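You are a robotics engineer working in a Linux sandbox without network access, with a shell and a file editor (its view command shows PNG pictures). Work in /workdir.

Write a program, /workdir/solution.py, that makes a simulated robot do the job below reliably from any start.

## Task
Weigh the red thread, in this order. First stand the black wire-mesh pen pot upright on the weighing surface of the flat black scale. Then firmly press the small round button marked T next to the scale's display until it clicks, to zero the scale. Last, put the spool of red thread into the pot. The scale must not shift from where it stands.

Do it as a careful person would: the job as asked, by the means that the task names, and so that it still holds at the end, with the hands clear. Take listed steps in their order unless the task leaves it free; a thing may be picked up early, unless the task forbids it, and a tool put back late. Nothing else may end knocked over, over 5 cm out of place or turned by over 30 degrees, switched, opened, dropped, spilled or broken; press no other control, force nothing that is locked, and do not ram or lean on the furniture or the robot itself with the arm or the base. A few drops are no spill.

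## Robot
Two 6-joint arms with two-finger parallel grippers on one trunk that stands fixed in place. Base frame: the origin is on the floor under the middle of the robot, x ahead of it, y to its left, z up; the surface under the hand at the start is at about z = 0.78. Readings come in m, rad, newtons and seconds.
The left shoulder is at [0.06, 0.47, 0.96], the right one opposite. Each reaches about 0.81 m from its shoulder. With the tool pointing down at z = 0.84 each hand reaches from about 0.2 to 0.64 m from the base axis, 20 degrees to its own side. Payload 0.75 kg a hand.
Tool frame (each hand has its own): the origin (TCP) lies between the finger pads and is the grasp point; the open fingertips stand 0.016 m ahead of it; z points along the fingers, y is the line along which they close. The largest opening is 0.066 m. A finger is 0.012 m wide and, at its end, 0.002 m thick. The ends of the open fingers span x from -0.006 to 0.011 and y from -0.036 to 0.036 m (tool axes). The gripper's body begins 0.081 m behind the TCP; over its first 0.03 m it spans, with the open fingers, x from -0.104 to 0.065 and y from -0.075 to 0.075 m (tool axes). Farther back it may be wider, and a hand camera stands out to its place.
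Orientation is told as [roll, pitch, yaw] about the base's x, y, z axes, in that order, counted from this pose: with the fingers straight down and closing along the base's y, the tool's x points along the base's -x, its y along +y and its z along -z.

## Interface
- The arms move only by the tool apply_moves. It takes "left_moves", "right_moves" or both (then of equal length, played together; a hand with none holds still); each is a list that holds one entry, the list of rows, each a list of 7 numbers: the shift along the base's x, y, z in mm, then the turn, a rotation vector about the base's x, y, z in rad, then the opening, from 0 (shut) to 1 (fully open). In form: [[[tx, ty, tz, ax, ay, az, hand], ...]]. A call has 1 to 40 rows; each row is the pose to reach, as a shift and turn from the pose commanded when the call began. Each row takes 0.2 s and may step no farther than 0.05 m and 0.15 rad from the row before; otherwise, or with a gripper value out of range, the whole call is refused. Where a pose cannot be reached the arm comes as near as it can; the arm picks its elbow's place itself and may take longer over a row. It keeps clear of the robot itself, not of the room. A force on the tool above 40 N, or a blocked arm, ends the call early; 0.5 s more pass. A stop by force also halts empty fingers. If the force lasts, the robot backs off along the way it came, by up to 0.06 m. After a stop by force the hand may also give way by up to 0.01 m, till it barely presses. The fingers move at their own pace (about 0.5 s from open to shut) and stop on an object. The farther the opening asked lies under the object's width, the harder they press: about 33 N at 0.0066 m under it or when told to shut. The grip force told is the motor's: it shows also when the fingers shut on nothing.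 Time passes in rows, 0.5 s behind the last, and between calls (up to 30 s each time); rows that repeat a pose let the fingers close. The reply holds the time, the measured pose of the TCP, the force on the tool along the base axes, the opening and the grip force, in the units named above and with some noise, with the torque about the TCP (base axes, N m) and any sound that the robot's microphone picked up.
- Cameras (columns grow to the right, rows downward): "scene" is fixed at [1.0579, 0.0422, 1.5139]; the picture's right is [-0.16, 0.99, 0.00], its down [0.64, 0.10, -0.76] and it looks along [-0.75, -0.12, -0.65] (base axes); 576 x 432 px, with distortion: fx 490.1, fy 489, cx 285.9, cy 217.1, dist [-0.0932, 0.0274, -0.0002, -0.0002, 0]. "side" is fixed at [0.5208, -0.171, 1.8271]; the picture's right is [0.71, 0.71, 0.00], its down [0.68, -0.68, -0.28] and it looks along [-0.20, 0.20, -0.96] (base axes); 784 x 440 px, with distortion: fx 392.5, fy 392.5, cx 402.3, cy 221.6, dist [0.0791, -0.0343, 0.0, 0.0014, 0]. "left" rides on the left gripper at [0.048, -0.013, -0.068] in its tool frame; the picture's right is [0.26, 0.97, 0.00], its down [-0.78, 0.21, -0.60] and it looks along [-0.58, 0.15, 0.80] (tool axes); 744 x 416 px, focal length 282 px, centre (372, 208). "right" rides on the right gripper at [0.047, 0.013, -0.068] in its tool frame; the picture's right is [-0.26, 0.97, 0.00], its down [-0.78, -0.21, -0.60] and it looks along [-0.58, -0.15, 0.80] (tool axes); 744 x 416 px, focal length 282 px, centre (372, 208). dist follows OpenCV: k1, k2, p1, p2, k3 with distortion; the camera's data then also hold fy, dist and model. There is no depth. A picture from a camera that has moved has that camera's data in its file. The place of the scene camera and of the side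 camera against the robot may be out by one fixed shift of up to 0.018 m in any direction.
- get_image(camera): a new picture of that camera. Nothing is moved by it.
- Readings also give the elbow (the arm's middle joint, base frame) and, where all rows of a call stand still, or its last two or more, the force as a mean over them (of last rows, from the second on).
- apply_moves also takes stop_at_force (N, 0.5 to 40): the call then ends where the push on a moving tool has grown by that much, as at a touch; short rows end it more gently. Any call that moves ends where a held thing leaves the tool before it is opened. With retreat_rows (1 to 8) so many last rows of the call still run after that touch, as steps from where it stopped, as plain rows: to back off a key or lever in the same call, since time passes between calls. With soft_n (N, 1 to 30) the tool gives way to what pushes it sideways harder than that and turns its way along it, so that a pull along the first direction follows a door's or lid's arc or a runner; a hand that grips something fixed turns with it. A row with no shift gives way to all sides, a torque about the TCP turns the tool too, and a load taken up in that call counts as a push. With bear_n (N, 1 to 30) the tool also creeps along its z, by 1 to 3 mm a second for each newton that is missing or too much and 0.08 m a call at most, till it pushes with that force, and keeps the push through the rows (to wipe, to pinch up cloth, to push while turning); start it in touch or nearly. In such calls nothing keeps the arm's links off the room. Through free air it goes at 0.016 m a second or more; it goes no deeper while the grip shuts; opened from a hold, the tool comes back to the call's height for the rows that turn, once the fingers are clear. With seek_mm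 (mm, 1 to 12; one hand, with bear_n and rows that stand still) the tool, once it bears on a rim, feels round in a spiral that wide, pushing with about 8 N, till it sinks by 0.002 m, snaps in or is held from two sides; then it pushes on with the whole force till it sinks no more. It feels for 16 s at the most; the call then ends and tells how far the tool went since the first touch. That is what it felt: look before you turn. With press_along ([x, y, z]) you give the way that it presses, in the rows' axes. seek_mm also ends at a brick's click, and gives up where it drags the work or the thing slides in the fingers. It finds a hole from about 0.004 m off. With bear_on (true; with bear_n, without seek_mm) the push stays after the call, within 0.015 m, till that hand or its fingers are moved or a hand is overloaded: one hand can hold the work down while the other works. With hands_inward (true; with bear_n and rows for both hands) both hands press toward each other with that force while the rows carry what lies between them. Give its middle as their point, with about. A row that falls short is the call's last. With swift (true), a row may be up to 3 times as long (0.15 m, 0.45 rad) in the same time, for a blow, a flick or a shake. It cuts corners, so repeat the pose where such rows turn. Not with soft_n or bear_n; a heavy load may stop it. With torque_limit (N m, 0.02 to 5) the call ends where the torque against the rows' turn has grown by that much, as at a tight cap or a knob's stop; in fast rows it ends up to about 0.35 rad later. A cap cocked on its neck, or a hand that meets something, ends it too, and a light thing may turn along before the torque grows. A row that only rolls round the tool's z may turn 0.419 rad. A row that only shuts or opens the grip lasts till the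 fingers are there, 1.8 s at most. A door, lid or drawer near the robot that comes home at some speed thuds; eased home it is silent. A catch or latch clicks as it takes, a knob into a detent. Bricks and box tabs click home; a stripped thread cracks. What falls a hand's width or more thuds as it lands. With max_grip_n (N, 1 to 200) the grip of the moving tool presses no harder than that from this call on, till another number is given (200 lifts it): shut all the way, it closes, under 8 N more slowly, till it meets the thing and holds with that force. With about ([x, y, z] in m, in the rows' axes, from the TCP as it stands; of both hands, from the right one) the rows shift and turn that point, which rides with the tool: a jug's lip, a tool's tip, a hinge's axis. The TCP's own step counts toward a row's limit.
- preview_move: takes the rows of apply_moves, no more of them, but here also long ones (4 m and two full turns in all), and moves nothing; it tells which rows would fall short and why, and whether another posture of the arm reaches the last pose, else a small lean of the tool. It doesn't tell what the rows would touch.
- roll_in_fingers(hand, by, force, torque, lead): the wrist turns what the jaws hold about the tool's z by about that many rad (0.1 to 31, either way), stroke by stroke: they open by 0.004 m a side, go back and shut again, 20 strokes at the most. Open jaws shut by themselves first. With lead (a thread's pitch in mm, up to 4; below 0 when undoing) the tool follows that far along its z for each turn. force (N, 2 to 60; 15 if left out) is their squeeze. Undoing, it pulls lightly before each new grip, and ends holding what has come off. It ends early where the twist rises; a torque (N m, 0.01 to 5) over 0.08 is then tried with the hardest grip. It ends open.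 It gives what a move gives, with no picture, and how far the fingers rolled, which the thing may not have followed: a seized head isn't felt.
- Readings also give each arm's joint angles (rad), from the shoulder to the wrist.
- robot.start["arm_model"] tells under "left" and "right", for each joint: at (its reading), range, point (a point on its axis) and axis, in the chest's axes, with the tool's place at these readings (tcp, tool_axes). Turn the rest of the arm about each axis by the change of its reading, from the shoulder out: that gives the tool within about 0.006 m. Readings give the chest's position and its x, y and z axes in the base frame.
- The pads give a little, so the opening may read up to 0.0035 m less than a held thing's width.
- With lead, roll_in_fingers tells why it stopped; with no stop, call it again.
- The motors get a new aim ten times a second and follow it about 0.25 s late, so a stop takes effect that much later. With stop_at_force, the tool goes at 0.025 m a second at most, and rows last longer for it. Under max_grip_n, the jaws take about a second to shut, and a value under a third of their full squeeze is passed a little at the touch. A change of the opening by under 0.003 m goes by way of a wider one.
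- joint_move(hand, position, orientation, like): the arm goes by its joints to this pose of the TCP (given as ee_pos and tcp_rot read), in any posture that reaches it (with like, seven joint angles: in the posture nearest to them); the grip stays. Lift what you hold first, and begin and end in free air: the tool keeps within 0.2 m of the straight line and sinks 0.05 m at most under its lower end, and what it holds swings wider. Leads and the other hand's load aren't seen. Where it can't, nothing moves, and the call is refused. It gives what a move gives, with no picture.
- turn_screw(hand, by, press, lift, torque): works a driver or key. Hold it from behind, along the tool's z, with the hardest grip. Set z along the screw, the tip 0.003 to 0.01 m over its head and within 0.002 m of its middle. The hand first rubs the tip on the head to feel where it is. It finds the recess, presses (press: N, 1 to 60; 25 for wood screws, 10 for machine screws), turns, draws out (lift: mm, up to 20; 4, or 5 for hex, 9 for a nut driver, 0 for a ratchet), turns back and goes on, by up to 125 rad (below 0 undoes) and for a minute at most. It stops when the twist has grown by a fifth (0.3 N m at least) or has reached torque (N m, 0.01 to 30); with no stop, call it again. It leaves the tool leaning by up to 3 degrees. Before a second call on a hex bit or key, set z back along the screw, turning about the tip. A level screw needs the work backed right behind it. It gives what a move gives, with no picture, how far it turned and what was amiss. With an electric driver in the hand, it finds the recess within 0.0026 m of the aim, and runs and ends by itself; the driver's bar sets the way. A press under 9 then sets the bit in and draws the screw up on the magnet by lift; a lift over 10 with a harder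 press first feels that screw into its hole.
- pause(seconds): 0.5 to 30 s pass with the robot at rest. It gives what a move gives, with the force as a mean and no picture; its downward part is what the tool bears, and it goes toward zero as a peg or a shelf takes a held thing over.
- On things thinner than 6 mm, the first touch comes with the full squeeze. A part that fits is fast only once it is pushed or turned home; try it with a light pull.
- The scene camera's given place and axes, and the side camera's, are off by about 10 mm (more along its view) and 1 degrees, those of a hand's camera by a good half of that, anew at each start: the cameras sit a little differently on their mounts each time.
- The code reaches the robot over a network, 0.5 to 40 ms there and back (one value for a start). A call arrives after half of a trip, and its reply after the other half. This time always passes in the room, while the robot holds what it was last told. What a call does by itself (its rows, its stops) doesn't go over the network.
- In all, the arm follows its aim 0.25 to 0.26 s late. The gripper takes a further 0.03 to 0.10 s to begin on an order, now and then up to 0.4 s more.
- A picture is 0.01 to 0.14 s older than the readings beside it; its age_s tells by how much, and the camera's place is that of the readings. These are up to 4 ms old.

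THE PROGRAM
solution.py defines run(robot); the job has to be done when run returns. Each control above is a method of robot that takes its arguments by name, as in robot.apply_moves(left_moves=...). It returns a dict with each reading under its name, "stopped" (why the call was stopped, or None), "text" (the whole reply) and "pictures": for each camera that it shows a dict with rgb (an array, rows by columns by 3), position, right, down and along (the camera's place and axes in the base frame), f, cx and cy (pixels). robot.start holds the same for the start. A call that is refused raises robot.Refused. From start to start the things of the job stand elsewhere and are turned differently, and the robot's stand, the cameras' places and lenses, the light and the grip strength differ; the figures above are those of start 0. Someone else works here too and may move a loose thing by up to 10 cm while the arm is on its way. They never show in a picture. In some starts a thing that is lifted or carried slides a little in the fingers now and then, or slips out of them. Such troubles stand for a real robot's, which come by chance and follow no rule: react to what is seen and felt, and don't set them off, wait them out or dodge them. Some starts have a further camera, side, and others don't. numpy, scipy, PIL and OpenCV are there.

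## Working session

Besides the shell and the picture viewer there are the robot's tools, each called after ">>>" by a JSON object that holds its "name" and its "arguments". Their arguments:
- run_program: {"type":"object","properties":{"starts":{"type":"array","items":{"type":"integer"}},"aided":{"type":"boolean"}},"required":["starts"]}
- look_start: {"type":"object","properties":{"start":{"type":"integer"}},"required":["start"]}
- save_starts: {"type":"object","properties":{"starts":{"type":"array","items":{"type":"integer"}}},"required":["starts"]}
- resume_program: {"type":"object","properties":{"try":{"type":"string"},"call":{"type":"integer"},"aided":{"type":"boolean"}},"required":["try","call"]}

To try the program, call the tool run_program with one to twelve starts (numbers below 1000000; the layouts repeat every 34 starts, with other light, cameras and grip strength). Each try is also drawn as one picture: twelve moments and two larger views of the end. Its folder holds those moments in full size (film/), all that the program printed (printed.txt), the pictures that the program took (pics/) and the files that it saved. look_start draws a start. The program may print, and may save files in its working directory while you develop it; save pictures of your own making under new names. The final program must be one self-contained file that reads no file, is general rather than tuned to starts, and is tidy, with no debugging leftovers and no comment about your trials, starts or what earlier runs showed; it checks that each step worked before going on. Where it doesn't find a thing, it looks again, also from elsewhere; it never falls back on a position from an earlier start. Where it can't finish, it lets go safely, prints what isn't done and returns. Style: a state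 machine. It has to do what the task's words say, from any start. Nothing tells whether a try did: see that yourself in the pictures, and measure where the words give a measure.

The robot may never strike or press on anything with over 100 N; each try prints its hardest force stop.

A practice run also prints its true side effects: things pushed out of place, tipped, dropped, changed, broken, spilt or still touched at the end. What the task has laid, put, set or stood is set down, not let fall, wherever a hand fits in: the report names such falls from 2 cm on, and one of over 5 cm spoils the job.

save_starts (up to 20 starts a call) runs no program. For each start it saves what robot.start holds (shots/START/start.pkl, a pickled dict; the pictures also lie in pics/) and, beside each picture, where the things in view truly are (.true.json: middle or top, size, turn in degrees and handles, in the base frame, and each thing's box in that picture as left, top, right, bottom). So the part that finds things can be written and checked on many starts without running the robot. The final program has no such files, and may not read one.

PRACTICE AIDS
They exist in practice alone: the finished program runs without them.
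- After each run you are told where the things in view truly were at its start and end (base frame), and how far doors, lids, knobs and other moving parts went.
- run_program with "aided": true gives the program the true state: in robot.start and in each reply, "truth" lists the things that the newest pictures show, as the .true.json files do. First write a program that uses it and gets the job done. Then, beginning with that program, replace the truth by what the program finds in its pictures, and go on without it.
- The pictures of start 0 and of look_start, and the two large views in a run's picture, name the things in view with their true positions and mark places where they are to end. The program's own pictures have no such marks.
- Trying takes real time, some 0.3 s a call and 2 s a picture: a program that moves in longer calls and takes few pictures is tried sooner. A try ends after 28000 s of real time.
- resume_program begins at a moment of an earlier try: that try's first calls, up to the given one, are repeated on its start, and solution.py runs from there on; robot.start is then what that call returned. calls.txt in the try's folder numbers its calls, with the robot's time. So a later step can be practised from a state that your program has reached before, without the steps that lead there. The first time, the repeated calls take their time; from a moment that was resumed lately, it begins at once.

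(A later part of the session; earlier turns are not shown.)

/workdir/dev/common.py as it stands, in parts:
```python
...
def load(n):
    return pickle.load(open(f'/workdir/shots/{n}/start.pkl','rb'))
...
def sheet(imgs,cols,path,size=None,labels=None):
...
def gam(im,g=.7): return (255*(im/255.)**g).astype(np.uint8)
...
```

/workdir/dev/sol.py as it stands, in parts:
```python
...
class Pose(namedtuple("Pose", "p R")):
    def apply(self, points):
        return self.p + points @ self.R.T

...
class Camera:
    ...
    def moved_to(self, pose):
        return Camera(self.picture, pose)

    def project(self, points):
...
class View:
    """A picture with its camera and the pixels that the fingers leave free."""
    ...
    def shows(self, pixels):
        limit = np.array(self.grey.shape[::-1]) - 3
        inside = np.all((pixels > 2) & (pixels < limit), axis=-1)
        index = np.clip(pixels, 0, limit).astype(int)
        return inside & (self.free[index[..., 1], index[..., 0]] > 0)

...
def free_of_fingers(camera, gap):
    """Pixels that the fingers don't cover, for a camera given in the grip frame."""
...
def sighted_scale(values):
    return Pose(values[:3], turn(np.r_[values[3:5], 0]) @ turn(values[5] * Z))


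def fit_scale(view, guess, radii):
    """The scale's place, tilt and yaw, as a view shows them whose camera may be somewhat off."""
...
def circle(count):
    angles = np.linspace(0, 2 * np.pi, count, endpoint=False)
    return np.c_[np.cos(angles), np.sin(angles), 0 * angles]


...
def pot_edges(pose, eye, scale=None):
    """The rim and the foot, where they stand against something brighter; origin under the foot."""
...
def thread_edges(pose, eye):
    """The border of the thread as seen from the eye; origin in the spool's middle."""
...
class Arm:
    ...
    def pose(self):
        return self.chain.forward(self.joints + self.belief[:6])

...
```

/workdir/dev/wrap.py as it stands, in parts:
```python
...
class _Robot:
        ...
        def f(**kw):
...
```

>>> {"name": "run_program", "arguments": {"starts": [3,16], "aided": true}}

```text
start 3: the program ran to its end; ended at 146 s after 98 calls; force stops 0; side effects: none; picture: runs/006_start3/film.png
truly, at the start (base frame, m): pen pot middle [0.365, 0.065, 0.829], turned -82.0 degrees; parcel scale pan top [0.522, -0.241, 0.798], turned -112.0 degrees; parcel scale tare button middle [0.405, -0.254, 0.799], slid to -0.0 (shut 0.0, open 0.002); thread spool middle [0.449, -0.446, 0.801], turned 44.0 degrees; parcel scale middle [0.505, -0.234, 0.789], turned -112.0 degrees; thread spool middle [0.385, -0.47, 0.801], turned -90.0 degrees; pack of black mini mesh middle [0.711, -0.41, 0.877]; white headband middle [0.759, 0.647, 0.887]; small wicker basket middle [0.778, -0.437, 0.867], turned -92.0 degrees; pack of navy mini mesh middle [0.794, -0.42, 0.88]
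truly, at the end (base frame, m): pen pot middle [0.529, -0.237, 0.847], turned -121.0 degrees; parcel scale pan top [0.522, -0.241, 0.798], turned -112.0 degrees; parcel scale tare button middle [0.405, -0.254, 0.799], slid to -0.0 (shut 0.0, open 0.002); thread spool middle [0.549, -0.227, 0.823], turned 70.0 degrees; parcel scale middle [0.505, -0.234, 0.789], turned -112.0 degrees; thread spool middle [0.385, -0.47, 0.801], turned -90.0 degrees
truly, parts that move: parcel scale tare button slides from 0 (shut) to 2 (open) mm: -0 at the start, -0 to 1.9 on the way, -0 at the end
find_scale find_pot grasp_pot grasp_pot place_pot check_pot tare find_spool grasp_spool insert_spool

start 16: the program ran to its end; ended at 182 s after 113 calls; force stops 1, the hardest at 40 N; side effects: none; picture: runs/006_start16/film.png
truly, at the start (base frame, m): pen pot middle [0.448, 0.167, 0.829], turned -39.0 degrees; parcel scale pan top [0.414, -0.076, 0.798], turned -107.0 degrees; parcel scale tare button middle [0.299, -0.098, 0.799], slid to -0.0 (shut 0.0, open 0.002); thread spool middle [0.433, -0.301, 0.801], turned 33.0 degrees; parcel scale middle [0.397, -0.071, 0.789], turned -107.0 degrees; thread spool middle [0.301, -0.28, 0.801], turned -90.0 degrees
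truly, at the end (base frame, m): pen pot middle [0.422, -0.087, 0.847], turned -132.0 degrees; parcel scale pan top [0.414, -0.076, 0.798], turned -107.0 degrees; parcel scale tare button middle [0.299, -0.098, 0.799], slid to -0.0 (shut 0.0, open 0.002); thread spool middle [0.414, -0.097, 0.823], turned 55.0 degrees; parcel scale middle [0.397, -0.071, 0.789], turned -107.0 degrees; thread spool middle [0.301, -0.28, 0.801], turned -90.0 degrees
truly, parts that move: parcel scale tare button slides from 0 (shut) to 2 (open) mm: -0 at the start, -0 to 0.8 on the way, -0 at the end
find_scale find_pot grasp_pot place_pot check_pot tare find_spool grasp_spool insert_spool
```

```bash
cd /workdir; cut -c1-230 runs/006_start3/trace.txt | grep -v '^  look'
```

```text
== find_scale #0 cpu 1 pen[365.0, 65.0, 829.0]/t0 red[449.0, -446.0, 801.0]/t0
   find_scale  [0.495, -0.255, 0.801, -0.002, -0.005, 4.332] 0.94/1.00
   find_scale  [0.506, -0.24, 0.79, 0.014, -0.008, 4.348] 1.00/1.00
  #1 l n3 d[0.0, 0.0, 0.0] g1.00  F [1.36, -0.49, 0.74] gap 0.066  at [390.9, 469.9, 1047.0] err [-0.0, 0.0, -0.6] w0.452
  #2 l n8 d[-123.5, 49.6, 9.4] g1.00  F [11.46, 1.88, 4.74] gap 0.066  at [268.1, 519.1, 1057.5] err [-1.9, -0.9, -2.5] w0.381
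  #3 r n3 d[-0.0, -0.0, -0.0] g1.00  F [-1.49, -0.63, -1.42] gap 0.0658  at [391.0, -321.9, 1050.9] err [-0.1, -0.8, -0.6] w0.479
  #4 r n7 d[-59.1, -37.2, 2.5] g1.00  F [9.99, 5.78, 6.09] gap 0.0658  at [338.1, -355.5, 1053.1] err [2.2, 2.2, -1.4] w0.392
  #6 r n3 d[-0.0, 0.0, 0.0] g1.00  F [10.23, 4.63, 4.82] gap 0.0658  at [337.8, -356.1, 1053.0] err [-0.4, -0.6, -0.1] w0.392
  #7 r n6 d[8.4, 78.4, -50.6] g1.00  F [0.44, -0.07, 6.61] gap 0.0658  at [345.4, -281.0, 1010.8] err [-0.6, -0.7, 1.9] w0.373
   find_scale  [0.513, -0.224, 0.803, 0.027, -0.027, 4.32] 0.94/0.99
   scale 0.94/0.99 [505.9, -228.6] [0.1, 0.4, -0.1, -0.2, 1.1, -0.5, 248.1] mount 1.00
  #9 r n3 d[-0.0, -0.0, 0.0] g1.00  F [-0.27, -0.94, 5.81] gap 0.0658  at [342.8, -282.9, 1007.8] err [-0.4, 0.1, -0.4] w0.374
  #10 r n6 d[49.7, -15.2, -58.3] g1.00  F [0.74, 1.06, 6.86] gap 0.0658  at [393.6, -295.0, 947.0] err [1.7, -0.9, -1.4] w0.346
   find_scale  [0.505, -0.232, 0.799, -0.002, -0.009, 4.324] 0.93/0.90
   scale 0.93/0.90 [504.9, -231.7] [0.1, 0.5, -0.5, -0.4, 1.7, 0.4, 247.3] mount 1.00
  #12 r n3 d[-0.0, -0.0, 0.0] g1.00  F [-0.49, 1.13, 6.66] gap 0.0658  at [392.7, -294.9, 946.9] err [-0.6, -0.2, -0.7] w0.347
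  #13 r n12 d[31.6, 102.7, 34.0] g1.00  F [-11.12, -10.35, -4.64] gap 0.0658  at [420.0, -196.4, 977.0] err [-1.4, 1.8, 0.7] w0.484
   find_scale  [0.503, -0.231, 0.797, 0.008, -0.012, 4.318] 1.00/0.77
   scale 1.00/0.77 [501.9, -231.0] [0.1, 0.2, -0.3, -0.2, 2.0, -0.6, 248.2] mount 1.00
== find_pot #14 cpu 10 pen[365.0, 65.0, 829.0]/t0 red[449.0, -446.0, 801.0]/t0
   find_pot  ([359.1, 51.0, 782.8], 'tilt 0.7') 0.80/0.97
   find_pot  ([363.4, 61.9, 790.7], 'tilt 0.8') 0.88/0.64
  #15 r n3 d[-0.0, -0.0, -0.0] g1.00  F [-9.65, -8.83, -3.8] gap 0.0658  at [418.7, -197.6, 978.6] err [0.1, 0.1, 0.6] w0.484
  #16 r n15 d[-148.8, 167.9, 25.3] g1.00  F [-6.64, -13.9, -3.47] gap 0.0658  at [276.4, -31.1, 999.7] err [0.9, 1.6, -1.2] w0.486
   find_pot  ([357.3, 67.8, 781.1], 'tilt 0.5') 0.96/0.93
== grasp_pot #17 cpu 11 pen[365.0, 65.0, 829.0]/t0 red[449.0, -446.0, 801.0]/t0
  #18 r n3 d[-0.0, -0.0, 0.0] g1.00  F [-5.97, -12.35, -2.62] gap 0.0658  at [276.8, -30.3, 1000.6] err [0.4, 0.8, 0.9] w0.486
  #19 r n7 d[41.7, 71.4, -67.4] g0.55  F [-9.11, -15.26, -1.21] gap 0.0361  at [312.9, 41.7, 928.7] err [-0.9, -2.3, -2.3] w0.517
  #20 r n4 d[-0.6, 12.5, -16.0] g0.55  F [-7.81, -15.81, -0.22] gap 0.0361  at [315.4, 52.3, 913.8] err [0.2, -0.2, 1.5] w0.522
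   find_pot  ([340.0, -7.6, 780.6], 'tilt 0.1') 0.92/0.27
== grasp_pot #21 cpu 12 pen[347.0, -9.0, 829.0]/t0 red[449.0, -446.0, 801.0]/t0
  #22 r n4 d[-0.8, -14.4, 35.3] g0.55  F [9.97, 18.74, -1.74] gap 0.0361  at [314.8, 43.7, 930.3] err [0.7, -0.7, -0.7] w0.519
  #23 r n5 d[-16.9, -57.9, -5.1] g0.55  F [9.57, 16.13, -1.57] gap 0.0361  at [297.3, -17.6, 930.0] err [-0.7, -0.5, -1.0] w0.497
  #24 r n4 d[0.7, 6.6, -34.2] g0.55  F [1.05, 2.55, 6.0] gap 0.0361  at [297.5, -12.1, 915.9] err [-1.3, 1.0, -0.1] w0.494
   find_pot  ([340.4, -6.6, 781.1], 'tilt 0.5') 0.79/0.69
  #26 r n4 d[4.0, 9.4, -12.9] g0.55  F [-7.57, -14.75, 0.09] gap 0.0361  at [301.0, -8.1, 898.9] err [0.8, -1.1, 1.1] w0.496
  #27 r n8 d[-1.1, 8.6, -43.8] g0.55  F [1.53, 2.05, 5.81] gap 0.0361  at [301.2, 4.2, 860.3] err [-1.1, 1.1, 1.2] w0.494
   fit_pot  ([342.0, -6.8, 780.3], 'tilt 1.1') 0.62/0.69
  #29 r n5 d[0.0, 0.0, 0.0] g0.00  F [1.2, -0.34, 6.3] gap 0.0036  at [301.7, 3.9, 860.2]
  #30 r n7 d[2.0, 2.5, 61.6] g0.00  F [0.26, 0.28, -10.44] gap 0.0033  at [301.7, 4.1, 893.3] err [-0.0, 0.2, -1.9] w0.504
   fit_pot  ([336.8, -6.3, 813.9], 'tilt 0.8') 0.56/0.53
== place_pot #31 cpu 13 pen[345.0, -6.0, 862.0]/t1 red[449.0, -446.0, 801.0]/t0
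  #32 r n22 d[203.2, -218.0, -18.3] g0.00  F [-15.75, -8.99, -2.92] gap 0.0033  at [499.4, -207.8, 898.2] err [-0.2, -1.1, 0.0] w0.484
  #34 r n5 d[-3.5, 2.0, -16.6] g0.00  F [2.42, 0.63, 5.27] gap 0.0033  at [498.7, -205.9, 886.0] err [-0.9, 0.8, -0.2] w0.481
  #35 r n4 d[2.1, -2.8, -3.8] g0.00  F [-2.02, -0.58, 3.03] gap 0.0033  at [500.6, -206.5, 882.1] err [0.9, 0.3, -0.1] w0.480
  #36 r n3 d[-2.3, -0.4, -2.4] g0.00  F [-4.19, -2.38, 1.45] gap 0.0033  at [498.9, -207.4, 879.6] err [-0.7, -0.7, -0.5] w0.479
  #37 r n3 d[1.9, 1.3, -1.0] g0.00  F [-6.07, -2.84, 3.98] gap 0.0033  at [499.7, -207.8, 879.8] err [0.1, -1.1, 1.6] w0.479
  #38 r n4 d[-1.4, 3.2, -3.6] g0.00  F [-7.73, -5.58, 5.75] gap 0.0033  at [500.0, -205.8, 878.6] err [0.4, 0.9, 2.4] w0.480
  #39 r n4 d[0.7, -2.6, -4.4] g0.00  F [0.73, 0.76, 11.31] gap 0.0033  at [502.6, -204.1, 878.4] err [2.9, 2.6, 4.2] w0.479
  #40 r n5 d[-3.5, -4.2, -6.9] g0.00  F [11.64, 8.06, 16.08] gap 0.0036  at [502.0, -204.4, 877.7] err [2.4, 2.3, 5.6] w0.479
  #41 r n5 d[0.0, 0.0, 0.0] g0.55  F [4.55, 2.88, 1.89] gap 0.0368  at [502.0, -204.4, 877.7]
   scale 0.89/0.32 [500.4, -232.4] [0.1, 0.1, -0.2, -0.2, 2.0, -0.4, 247.9] mount 1.00
  #43 r n10 d[-10.1, -8.1, 82.4] g0.55  F [0.49, 0.62, -8.96] gap 0.0368  at [484.6, -219.1, 924.9] err [-3.5, -4.3, -11.2] w0.466
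   scale 0.94/0.36 [500.5, -232.7] [0.1, 0.1, -0.2, -0.2, 2.1, -0.3, 247.8] mount 1.00
== check_pot #44 cpu 13 pen[530.0, -237.0, 847.0]/t0 red[449.0, -446.0, 801.0]/t0
  #45 r n3 d[-1.9, -1.3, 6.1] g0.55  F [0.56, 0.93, -8.92] gap 0.0368  at [483.9, -219.5, 930.6] err [0.8, 0.8, -0.4] w0.467
  #46 r n5 d[-58.9, -37.9, 24.5] g1.00  F [13.08, 6.69, 1.07] gap 0.066  at [428.0, -257.6, 965.0] err [-3.6, -0.2, -0.8] w0.394
   scale 0.94/0.47 [500.1, -232.5] [0.1, 0.1, -0.2, -0.2, 2.1, -0.5, 247.9] mount 1.00
   find_pot  ([523.3, -235.5, 799.5], 'tilt 0.1') 1.00/0.50
== tare #47 cpu 13 pen[530.0, -237.0, 847.0]/t0 red[449.0, -446.0, 801.0]/t0
  #48 r n3 d[0.0, -0.0, -0.0] g1.00  F [13.7, 6.79, 1.49] gap 0.066  at [427.3, -258.0, 964.1] err [-0.5, -0.3, -0.7] w0.394
  #49 r n11 d[-85.9, 21.3, -49.9] g1.00  F [0.7, -1.39, 3.97] gap 0.066  at [346.7, -237.8, 932.2] err [1.9, 1.5, 1.2] w0.364
  #50 r n10 d[37.1, -9.7, -83.7] g1.00  F [-0.1, 2.2, 6.34] gap 0.066  at [382.5, -248.8, 850.5] err [-0.1, -1.3, 2.5] w0.349
   scale 0.97/0.87 [500.0, -232.2] [0.0, 0.3, -0.5, -0.0, 2.3, -0.9, 248.3] mount 1.00
  #52 r n5 d[0.0, 0.0, 0.0] g0.00  F [-1.49, -0.48, 4.68] gap 0.0  at [383.7, -249.5, 849.5]
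  #53 r n6 d[23.6, 1.4, -27.5] g0.00  F [-8.94, -6.6, 4.34] gap 0.0  at [403.7, -250.9, 819.4] err [0.5, 1.3, 1.7] w0.357
  #54 r n3 d[-5.0, -5.3, -5.7] g0.00  F [1.25, 2.89, 5.77] gap 0.0  at [402.3, -252.7, 816.5] err [-0.9, -0.4, -1.1] w0.353
   scale 0.91/0.58 [500.5, -231.7] [-0.0, 0.5, -0.7, -0.0, 2.5, -1.0, 248.3] mount 1.00
  #56 r n4 d[-0.2, 0.1, -7.5] g0.00  F [1.08, 2.78, 6.62] gap 0.0  at [402.8, -252.9, 808.9] err [-0.4, -0.7, 0.3] w0.352
  #57 r n3 d[0.0, 0.0, -2.0] g0.00  F [0.27, 1.76, 6.52] gap 0.0  at [403.4, -253.0, 805.8]
  #58 r n3 d[0.0, 0.0, -2.0] g0.00  F [-0.5, 1.05, 6.92] gap 0.0  at [403.0, -253.6, 803.6]
  #59 r n3 d[0.0, 0.0, -2.0] g0.00  F [-1.41, 1.13, 7.8] gap 0.0 {'heard': 'click'} at [403.4, -253.3, 802.0]
   scale 0.94/0.56 [501.0, -231.3] [-0.0, 0.7, -0.9, 0.0, 2.5, -1.0, 248.2] mount 1.00
  #61 r n6 d[5.4, 5.5, 48.2] g0.00  F [0.36, -1.53, -10.35] gap 0.0  at [403.7, -253.4, 833.2] err [0.5, -1.1, 0.5] w0.359
  #62 r n10 d[-47.4, 8.3, 94.8] g0.00  F [1.26, 0.18, -9.84] gap 0.0  at [357.7, -240.9, 930.8] err [-2.0, 2.2, -0.2] w0.367
  #63 r n3 d[-15.6, -2.4, -5.2] g1.00  F [10.05, 9.87, -2.72] gap 0.066  at [345.6, -239.8, 929.6] err [0.9, -0.3, -1.4] w0.361
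  #64 r n10 d[37.4, -7.7, -90.9] g1.00  F [0.34, 2.2, 6.69] gap 0.066  at [382.5, -248.0, 848.5] err [-0.0, -0.3, 0.6] w0.348
   scale 0.97/0.87 [501.0, -231.2] [-0.0, 0.7, -1.0, 0.0, 2.6, -0.9, 248.2] mount 1.00
== find_spool #65 cpu 14 pen[530.0, -237.0, 847.0]/t0 red[449.0, -446.0, 801.0]/t0
   find_spools 0 ([436.4, -473.8, 801.5], 'tilt 0.0') 0.93/5.62
   find_spools 0 ([451.3, -448.9, 801.5], 'tilt 0.0') 0.77/6.90
  #66 r n9 d[-36.4, 11.9, 96.1] g1.00  F [1.65, -0.3, -9.94] gap 0.066  at [345.4, -239.2, 931.2] err [0.8, 0.4, 0.2] w0.360
  #67 r n11 d[21.6, -217.0, -2.5] g1.00  F [-7.05, -0.21, -5.15] gap 0.066  at [356.6, -449.2, 937.9] err [-2.4, -0.9, -1.2] w0.309
   find_spools 0 ([448.9, -444.5, 798.5], 'tilt 0.0') 0.88/15.54
   find_spools 1 ([381.7, -469.1, 800.1], 'tilt 0.0') 0.86/19.15
== grasp_spool #68 cpu 14 pen[530.0, -237.0, 847.0]/t0 red[449.0, -446.0, 801.0]/t0
  #69 r n3 d[0.0, -0.0, 0.0] g1.00  F [-7.01, 0.73, -2.57] gap 0.066  at [357.2, -449.1, 937.9] err [0.6, 0.1, 0.1] w0.310
  #70 r n5 d[72.2, 3.0, -6.1] g0.76  F [-11.65, 0.38, -3.05] gap 0.0497  at [430.7, -447.0, 932.4] err [2.7, -1.2, 1.4] w0.386
  #71 r n8 d[6.2, 3.7, -74.6] g0.76  F [2.3, -0.42, 6.41] gap 0.0497  at [439.3, -442.0, 860.9] err [-1.0, 3.0, -0.4] w0.366
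   find_spools 0 ([445.3, -445.4, 801.0], 'tilt 0.0') 0.85/27.20
  #73 r n6 d[2.4, -5.9, -24.4] g0.76  F [2.1, 0.88, 6.59] gap 0.0497  at [442.0, -446.9, 836.6] err [0.5, -1.3, 0.4] w0.361
   find_spools 0 ([445.0, -445.6, 802.6], 'tilt 0.0') 0.94/31.17
  #75 r n6 d[3.0, 3.2, -20.1] g0.76  F [2.54, -0.92, 6.59] gap 0.0497  at [445.1, -445.2, 816.1] err [0.0, 0.4, -0.0] w0.359
   find_spools 0 ([444.7, -446.3, 803.1], 'tilt 0.0') 0.95/35.52
  #77 r n5 d[0.0, 0.0, 0.0] g0.00  F [-2.98, -1.09, 4.37] gap 0.0267  at [445.1, -445.2, 816.1]
  #79 r n6 d[6.9, 0.5, 46.2] g0.00  F [-0.43, 0.85, -10.38] gap 0.0267  at [446.0, -444.8, 845.1] err [0.9, 0.4, -1.0] w0.366
== insert_spool #80 cpu 15 pen[530.0, -237.0, 847.0]/t0 red[450.0, -445.0, 830.0]/t0
  #81 r n26 d[83.0, 219.1, 97.7] g0.00  F [-15.69, -8.78, -3.86] gap 0.0267  at [536.2, -231.0, 952.2] err [-0.8, -2.4, 1.2] w0.505
  #83 r n3 d[-1.2, 1.6, -17.9] g0.00  F [2.1, 0.48, 5.91] gap 0.0267  at [538.3, -226.9, 937.3] err [1.3, 1.6, -1.7] w0.501
  #84 r n3 d[-1.8, -4.7, 22.9] g0.00  F [17.41, 9.25, -0.52] gap 0.0267  at [534.9, -229.4, 939.6] err [-2.1, -0.9, 0.6] w0.499
  #85 r n3 d[6.0, 2.9, -16.6] g0.00  F [-13.28, -7.52, -2.92] gap 0.0267  at [539.1, -228.3, 939.5] err [2.1, 0.2, 0.5] w0.501
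  #86 r n3 d[-6.3, -1.8, 15.6] g0.00  F [16.31, 8.33, -1.42] gap 0.0267  at [536.0, -228.5, 937.7] err [-1.0, 0.1, -1.3] w0.500
  #87 r n10 d[3.2, 0.2, -84.4] g0.00  F [2.56, 1.77, 5.74] gap 0.0267  at [536.3, -228.5, 874.6] err [-0.7, 0.1, 0.6] w0.480
  #88 r n6 d[0.5, 0.6, -12.5] g0.00  F [3.0, 0.84, 5.94] gap 0.0267  at [537.2, -229.7, 862.5] err [0.2, -1.1, 0.5] w0.477
  #90 r n5 d[0.0, 0.0, 0.0] g0.48  F [-3.52, -1.91, 6.06] gap 0.0285  at [537.2, -229.7, 862.5]
  #92 r n14 d[-0.1, 2.8, 114.8] g0.48  F [0.68, 0.19, -8.52] gap 0.0323  at [535.8, -228.0, 952.7] err [-1.2, 0.5, 1.7] w0.504
  #94 r n3 d[-0.0, -0.0, -0.0] g0.48  F [1.59, 0.57, -8.2] gap 0.0323  at [536.0, -227.9, 953.1] err [0.2, 0.1, 0.4] w0.505
  #95 r n7 d[-103.4, -29.1, -2.6] g1.00  F [13.62, 6.84, 1.14] gap 0.0655  at [436.8, -255.5, 962.9] err [0.5, -0.4, -2.8] w0.402
   scale 0.97/0.44 [501.1, -231.1] [-0.0, 0.7, -1.0, 0.0, 2.6, -1.0, 248.2] mount 1.00
  #97 r n3 d[0.0, 0.0, -0.0] g1.00  F [14.04, 7.22, 0.71] gap 0.0655  at [436.9, -255.5, 963.4] err [-0.0, -0.0, 0.4] w0.402
  #98 r n16 d[-159.2, -268.5, 83.8] g1.00  F [2.64, -0.03, -8.27] gap 0.0655  at [271.4, -519.5, 1059.0] err [1.4, 0.5, -1.0] w0.384
```

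```bash
cd /workdir; sed -n '/== place_pot/,/== find_spool/p' runs/006_start16/trace.txt | cut -c1-230 | grep -v '^  look'
```

```text
== place_pot #41 cpu 16 pen[447.0, 167.0, 862.0]/t2 red[433.0, -301.0, 801.0]/t0
  #42 l n18 d[-72.9, -217.6, -8.4] g0.00  F [-13.08, 19.86, -2.02] gap 0.0025  at [376.0, -92.0, 896.9] err [0.1, 1.0, -0.3] w0.546
  #44 l n5 d[-0.5, 0.8, -16.7] g0.00  F [2.5, -4.31, 8.28] gap 0.0025  at [374.3, -95.4, 891.4] err [-1.6, -2.5, 6.2] w0.543
  #45 l n4 d[6.1, 2.5, -1.3] g0.00  F [-12.49, 16.0, 3.93] gap 0.0025  at [376.6, -93.7, 890.7] err [0.7, -0.8, 5.5] w0.543
  #46 l n4 d[-1.5, 1.4, -7.6] g0.00  F [-0.1, -2.47, 11.07] gap 0.0025  at [377.1, -94.5, 891.3] err [1.2, -1.6, 6.1] w0.543
  #47 l n4 d[-1.6, 2.4, -8.3] g0.00  F [-6.68, 6.88, 11.84] gap 0.0025  at [376.3, -95.7, 890.8] err [0.4, -2.7, 5.7] w0.545
  #48 l n6 d[0.6, 2.3, -10.4] g0.00  F [6.16, -12.38, 20.0] gap 0.0025  at [378.1, -97.0, 890.8] err [2.2, -4.1, 9.6] w0.543
  #49 l n7 d[-3.3, 4.8, -12.6] g0.00  F [5.01, -12.38, 24.28] gap 0.0025  at [377.1, -95.9, 889.9] err [1.2, -3.0, 10.7] w0.543
  #50 l n7 d[-1.1, 2.6, -12.6] g0.00  F [4.9, -11.93, 31.19] gap 0.0025  at [376.7, -96.4, 890.4] err [0.8, -3.5, 13.2] w0.543
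  #51 l n8 d[0.2, 1.6, -13.9] g0.00  F [-9.66, 10.63, 31.98] gap 0.0025  at [377.6, -96.7, 890.2] err [1.7, -3.8, 15.1] w0.543
  #52 l n8 d[-1.4, 3.3, -17.0] g0.00  F [-1.3, 2.4, 0.2] gap 0.0025 {'stopped': 'stopped in row 5 (left hand): the force on the tool passed its limit at 40 N (the readings are from after the stop); the commanded pose is now the me
  #53 l n9 d[-2.7, 3.3, -20.0] g0.00  F [3.14, -3.23, 8.27] gap 0.0025 {'stops so far': '1, the hardest at 40 N'} at [378.8, -97.2, 890.5] err [2.9, -4.2, 19.4] w0.542
  #54 l n5 d[0.0, 0.0, 0.0] g0.55  F [1.35, -2.37, 1.43] gap 0.0358 {'stops so far': '1, the hardest at 40 N'} at [379.0, -97.9, 891.6]
  #56 l n10 d[-10.9, 37.4, 72.3] g0.55  F [12.48, -19.79, -1.6] gap 0.0358 {'stops so far': '1, the hardest at 40 N'} at [363.9, -59.2, 930.3] err [-6.4, 3.4, -9.0] w0.517
   scale 0.87/0.32 [397.6, -72.2] [-0.0, 0.4, -0.2, 0.0, -0.1, 2.4, 253.0] mount 1.00
== check_pot #57 cpu 17 pen[423.0, -84.0, 847.0]/t0 red[433.0, -301.0, 801.0]/t0
  #58 l n3 d[-0.0, -0.0, -0.0] g0.55  F [11.54, -19.15, -1.75] gap 0.0358 {'stops so far': '1, the hardest at 40 N'} at [362.5, -58.3, 930.8] err [-0.3, 0.1, -0.4] w0.517
  #59 l n26 d[-87.3, 573.5, 101.1] g1.00  F [-8.54, -2.31, -9.21] gap 0.0657 {'stops so far': '1, the hardest at 40 N'} at [271.5, 520.6, 1061.1] err [1.5, 0.6, 1.1] w0.385
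  #60 r n3 d[0.0, 0.0, 0.0] g1.00  F [-0.23, -0.07, -0.66] gap 0.0659 {'stops so far': '1, the hardest at 40 N'} at [268.3, -523.1, 1060.8] err [0.9, -1.1, 1.5] w0.384
  #61 r n19 d[58.5, 387.8, -94.2] g1.00  F [-8.34, -11.02, -2.45] gap 0.0659 {'stops so far': '1, the hardest at 40 N'} at [330.5, -128.7, 965.1] err [-1.3, 2.8, 1.5] w0.383
   scale 0.94/0.46 [393.8, -72.9] [1.5, -0.0, 0.8, -4.0, -0.7, -1.2, 252.7] mount 0.99
   find_pot  ([418.6, -88.7, 797.6], 'tilt 0.2') 0.92/0.49
== tare #62 cpu 17 pen[423.0, -84.0, 847.0]/t0 red[433.0, -301.0, 801.0]/t0
  #63 r n3 d[0.0, -0.0, -0.0] g1.00  F [-7.53, -10.52, -1.7] gap 0.0659 {'stops so far': '1, the hardest at 40 N'} at [330.2, -127.5, 966.0] err [-0.3, 1.0, 0.8] w0.384
  #64 r n10 d[-80.8, 19.1, -39.7] g1.00  F [-5.0, -14.24, -2.91] gap 0.0659 {'stops so far': '1, the hardest at 40 N'} at [252.0, -111.0, 926.8] err [-1.2, -1.8, -4.2] w0.404
  #65 r n9 d[33.7, 3.3, -81.4] g1.00  F [0.3, 3.11, 6.16] gap 0.0659 {'stops so far': '1, the hardest at 40 N'} at [284.7, -102.3, 850.2] err [2.4, 0.4, 0.9] w0.397
   scale 0.87/0.84 [393.8, -72.8] [1.5, 0.1, 0.5, -4.1, -0.4, -1.4, 252.9] mount 0.99
  #67 r n5 d[0.0, 0.0, 0.0] g0.00  F [-1.36, -1.38, 3.77] gap 0.0 {'stops so far': '1, the hardest at 40 N'} at [285.2, -102.2, 848.9]
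  #68 r n6 d[17.5, 7.4, -27.1] g0.00  F [-6.41, -11.37, 3.0] gap 0.0 {'stops so far': '1, the hardest at 40 N'} at [299.5, -98.6, 818.2] err [0.5, 0.8, 0.8] w0.400
   scale 0.89/0.57 [394.2, -71.8] [1.5, 0.4, 0.1, -4.0, -0.3, -1.3, 252.7] mount 0.99
  #70 r n4 d[-4.1, -6.7, -13.3] g0.00  F [0.74, 3.69, 6.02] gap 0.0 {'stops so far': '1, the hardest at 40 N'} at [298.6, -99.2, 809.2] err [-0.4, 0.2, 0.9] w0.398
  #71 r n3 d[0.0, 0.0, -2.0] g0.00  F [0.62, 2.99, 5.89] gap 0.0 {'stops so far': '1, the hardest at 40 N'} at [298.4, -98.9, 807.6]
  #72 r n3 d[0.0, 0.0, -2.0] g0.00  F [1.36, 3.81, 6.2] gap 0.0 {'stops so far': '1, the hardest at 40 N'} at [298.3, -99.3, 805.1]
  #73 r n3 d[0.0, 0.0, -2.0] g0.00  F [0.96, 3.48, 5.98] gap 0.0 {'stops so far': '1, the hardest at 40 N'} at [298.1, -99.6, 803.1]
  #74 r n3 d[0.0, 0.0, -2.0] g0.00  F [2.37, 5.0, 6.85] gap 0.0 {'heard': 'click', 'stops so far': '1, the hardest at 40 N'} at [298.3, -99.0, 802.3]
   scale 0.91/0.45 [394.9, -70.8] [1.5, 0.7, -0.2, -4.0, -0.2, -1.2, 252.4] mount 0.99
  #76 r n6 d[1.4, 6.1, 49.9] g0.00  F [0.15, -0.99, -10.13] gap 0.0 {'stops so far': '1, the hardest at 40 N'} at [300.2, -100.2, 831.5] err [1.2, -0.9, -0.9] w0.404
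  #77 r n10 d[-41.5, -9.3, 96.3] g0.00  F [0.46, -0.98, -9.82] gap 0.0 {'stops so far': '1, the hardest at 40 N'} at [262.0, -108.9, 931.1] err [-3.1, -1.8, 0.1] w0.411
  #78 r n3 d[-10.0, -3.3, -5.0] g1.00  F [6.66, 15.86, -0.12] gap 0.0656 {'stops so far': '1, the hardest at 40 N'} at [254.6, -108.0, 931.0] err [1.3, 1.5, 0.0] w0.409
  #79 r n10 d[32.7, 2.6, -93.5] g1.00  F [0.22, 2.62, 6.12] gap 0.0656 {'stops so far': '1, the hardest at 40 N'} at [282.2, -102.8, 849.6] err [-0.1, 0.2, 0.3] w0.395
   scale 0.90/0.82 [395.0, -70.7] [1.5, 0.7, -0.3, -4.1, -0.2, -1.3, 252.5] mount 0.99
== find_spool #80 cpu 17 pen[423.0, -84.0, 847.0]/t0 red[433.0, -301.0, 801.0]/t0
```

```bash
cd /workdir/dev; cat > show.py <<'E'
"""show.py run idx... : pictures of a run's log with the fits drawn"""
import sys
from common import *
import sol as S
def draw(e,plain=False):
    im=gam(e['pic']['rgb'],.65).copy()
    for name,v,cam in ([] if plain else e.get('fits',[])):
        c=S.Camera(e['pic'],S.Pose(*cam)); P=S.Pose(*v)
        ed=S.thread_edges(P,c.pose.p) if 'spool' in name else S.pot_edges(P,c.pose.p)
        for p in c.project(ed.points[ed.expected]):
            if abs(p).max()<2000: cv2.circle(im,(int(p[0]),int(p[1])),1,(0,255,0),-1)
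    return im
if __name__=='__main__':
    out=[];lab=[];L=None
    for a in sys.argv[1:]:
        if 'start' in a: L=pickle.load(open(glob.glob(f'/workdir/runs/{a}')[-1]+'/log.pkl','rb')); run=a.split('start')[1]; continue
        i=int(a); out.append(draw(L[i])); lab.append(f"{run}:{i} {L[i]['state']}")
    sheet(out,3 if len(out)>4 else 2,'/workdir/view/a.png',(620,347) if len(out)>4 else (744,416),lab)
E
grep -E '^==|look|fit_pot' ../runs/006_start16/trace.txt | cut -c1-110 | sed -n '10,24p'; grep -E '^==|look' ../runs/006_start3/trace.txt | awk '{printf "%s %s; ", $1,$2}'; python3 show.py 006_start16 9 10 11 12 13 15 006_start3 7 8 9
```

```text
  look 7 #28 pen[448.0, 167.0, 829.0]/t0 red[433.0, -301.0, 801.0]/t0
  look 8 #31 pen[448.0, 167.0, 829.0]/t0 red[433.0, -301.0, 801.0]/t0
== grasp_pot #31 cpu 16 pen[448.0, 167.0, 829.0]/t0 red[433.0, -301.0, 801.0]/t0
  look 9 #35 pen[448.0, 167.0, 829.0]/t0 red[433.0, -301.0, 801.0]/t0
  look 10 #38 pen[448.0, 167.0, 829.0]/t0 red[433.0, -301.0, 801.0]/t0
   fit_pot  ([445.6, 165.2, 777.1], 'tilt 0.4') 0.68/0.65
  look 11 #41 pen[447.0, 167.0, 862.0]/t2 red[433.0, -301.0, 801.0]/t0
   fit_pot  ([447.7, 167.6, 811.7], 'tilt 1.6') 0.54/0.60
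== place_pot #41 cpu 16 pen[447.0, 167.0, 862.0]/t2 red[433.0, -301.0, 801.0]/t0
  look 12 #43 pen[412.0, -88.0, 854.0]/t4 red[433.0, -301.0, 801.0]/t0
  look 13 #55 pen[429.0, -88.0, 847.0]/t0 red[433.0, -301.0, 801.0]/t0
  look 14 #57 pen[423.0, -84.0, 847.0]/t0 red[433.0, -301.0, 801.0]/t0
== check_pot #57 cpu 17 pen[423.0, -84.0, 847.0]/t0 red[433.0, -301.0, 801.0]/t0
  look 15 #62 pen[423.0, -84.0, 847.0]/t0 red[433.0, -301.0, 801.0]/t0
== tare #62 cpu 17 pen[423.0, -84.0, 847.0]/t0 red[433.0, -301.0, 801.0]/t0
== find_scale; look 0; look 1; look 2; look 3; == find_pot; look 4; == grasp_pot; look 5; == grasp_pot; look 6; look 7; look 8; == place_pot; look 9; look 10; look 11; == check_pot; look 12; == tare; look 13; look 14; look 15; look 16; == find_spool; look 17; == grasp_spool; look 18; look 19; look 20; look 21; look 22; == insert_spool; look 23; look 24; look 25; look 26; look 27; 
```

View /workdir/view/a.png

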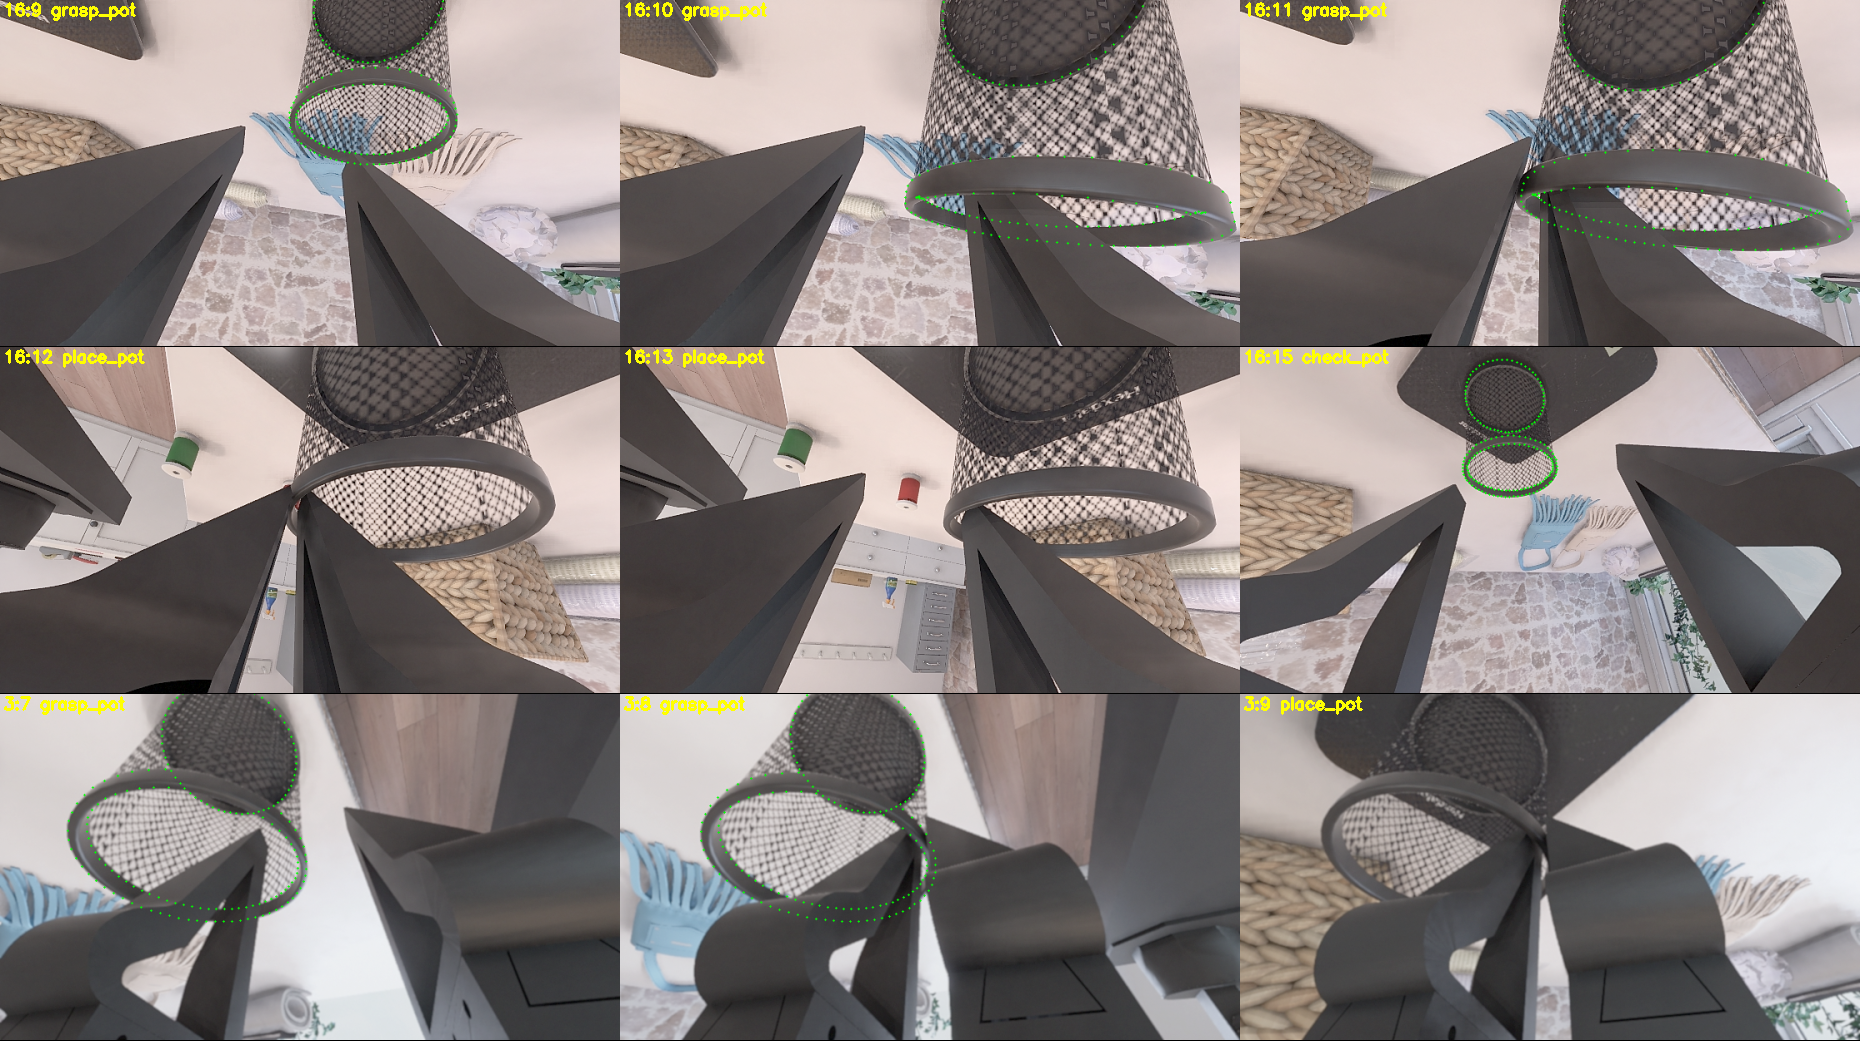

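```bash
cd /workdir/dev; python3 show.py 006_start3 13 14 15 16 22 23 24 25 27; cat > t_disp.py <<'E'
import sys
from common import *
import sol as S
out=[];lab=[]
for run in sys.argv[1:]:
    L=pickle.load(open(f'/workdir/runs/{run}/log.pkl','rb'))
    for i,e in enumerate(L):
        if 'pose' not in e: continue
        cam=S.Camera(e['pic'],S.Pose(*e['pose'])); v=S.View(cam,S.free_of_fingers(cam.moved_to(S.Pose(*e['mount'])),e['gap']))
        t=e['truth']['parcel scale']; f=S.fit_scale(v,np.r_[t['centre'][:2],np.radians(t['yaw'])],(12,8,5,3,2,2))
        if f.support<.8: continue
        P=S.sighted_scale(f.values); g=np.dstack(np.meshgrid(np.arange(-.036,.07,.0005),np.arange(.016,-.016,-.0005),[-.0025])).reshape(64,-1,3)+S.DISPLAY
        px=cam.project(P.apply(g))
        if v.shows(px).mean()<.7: continue
        out.append(cv2.remap(e['pic']['rgb'],px.astype(np.float32),None,cv2.INTER_LINEAR)); lab.append(f"{i}")
sheet(out,6,'../view/b.png',None,lab)
E
python3 t_disp.py 006_start3 006_start16
```

```text
(no output)
```

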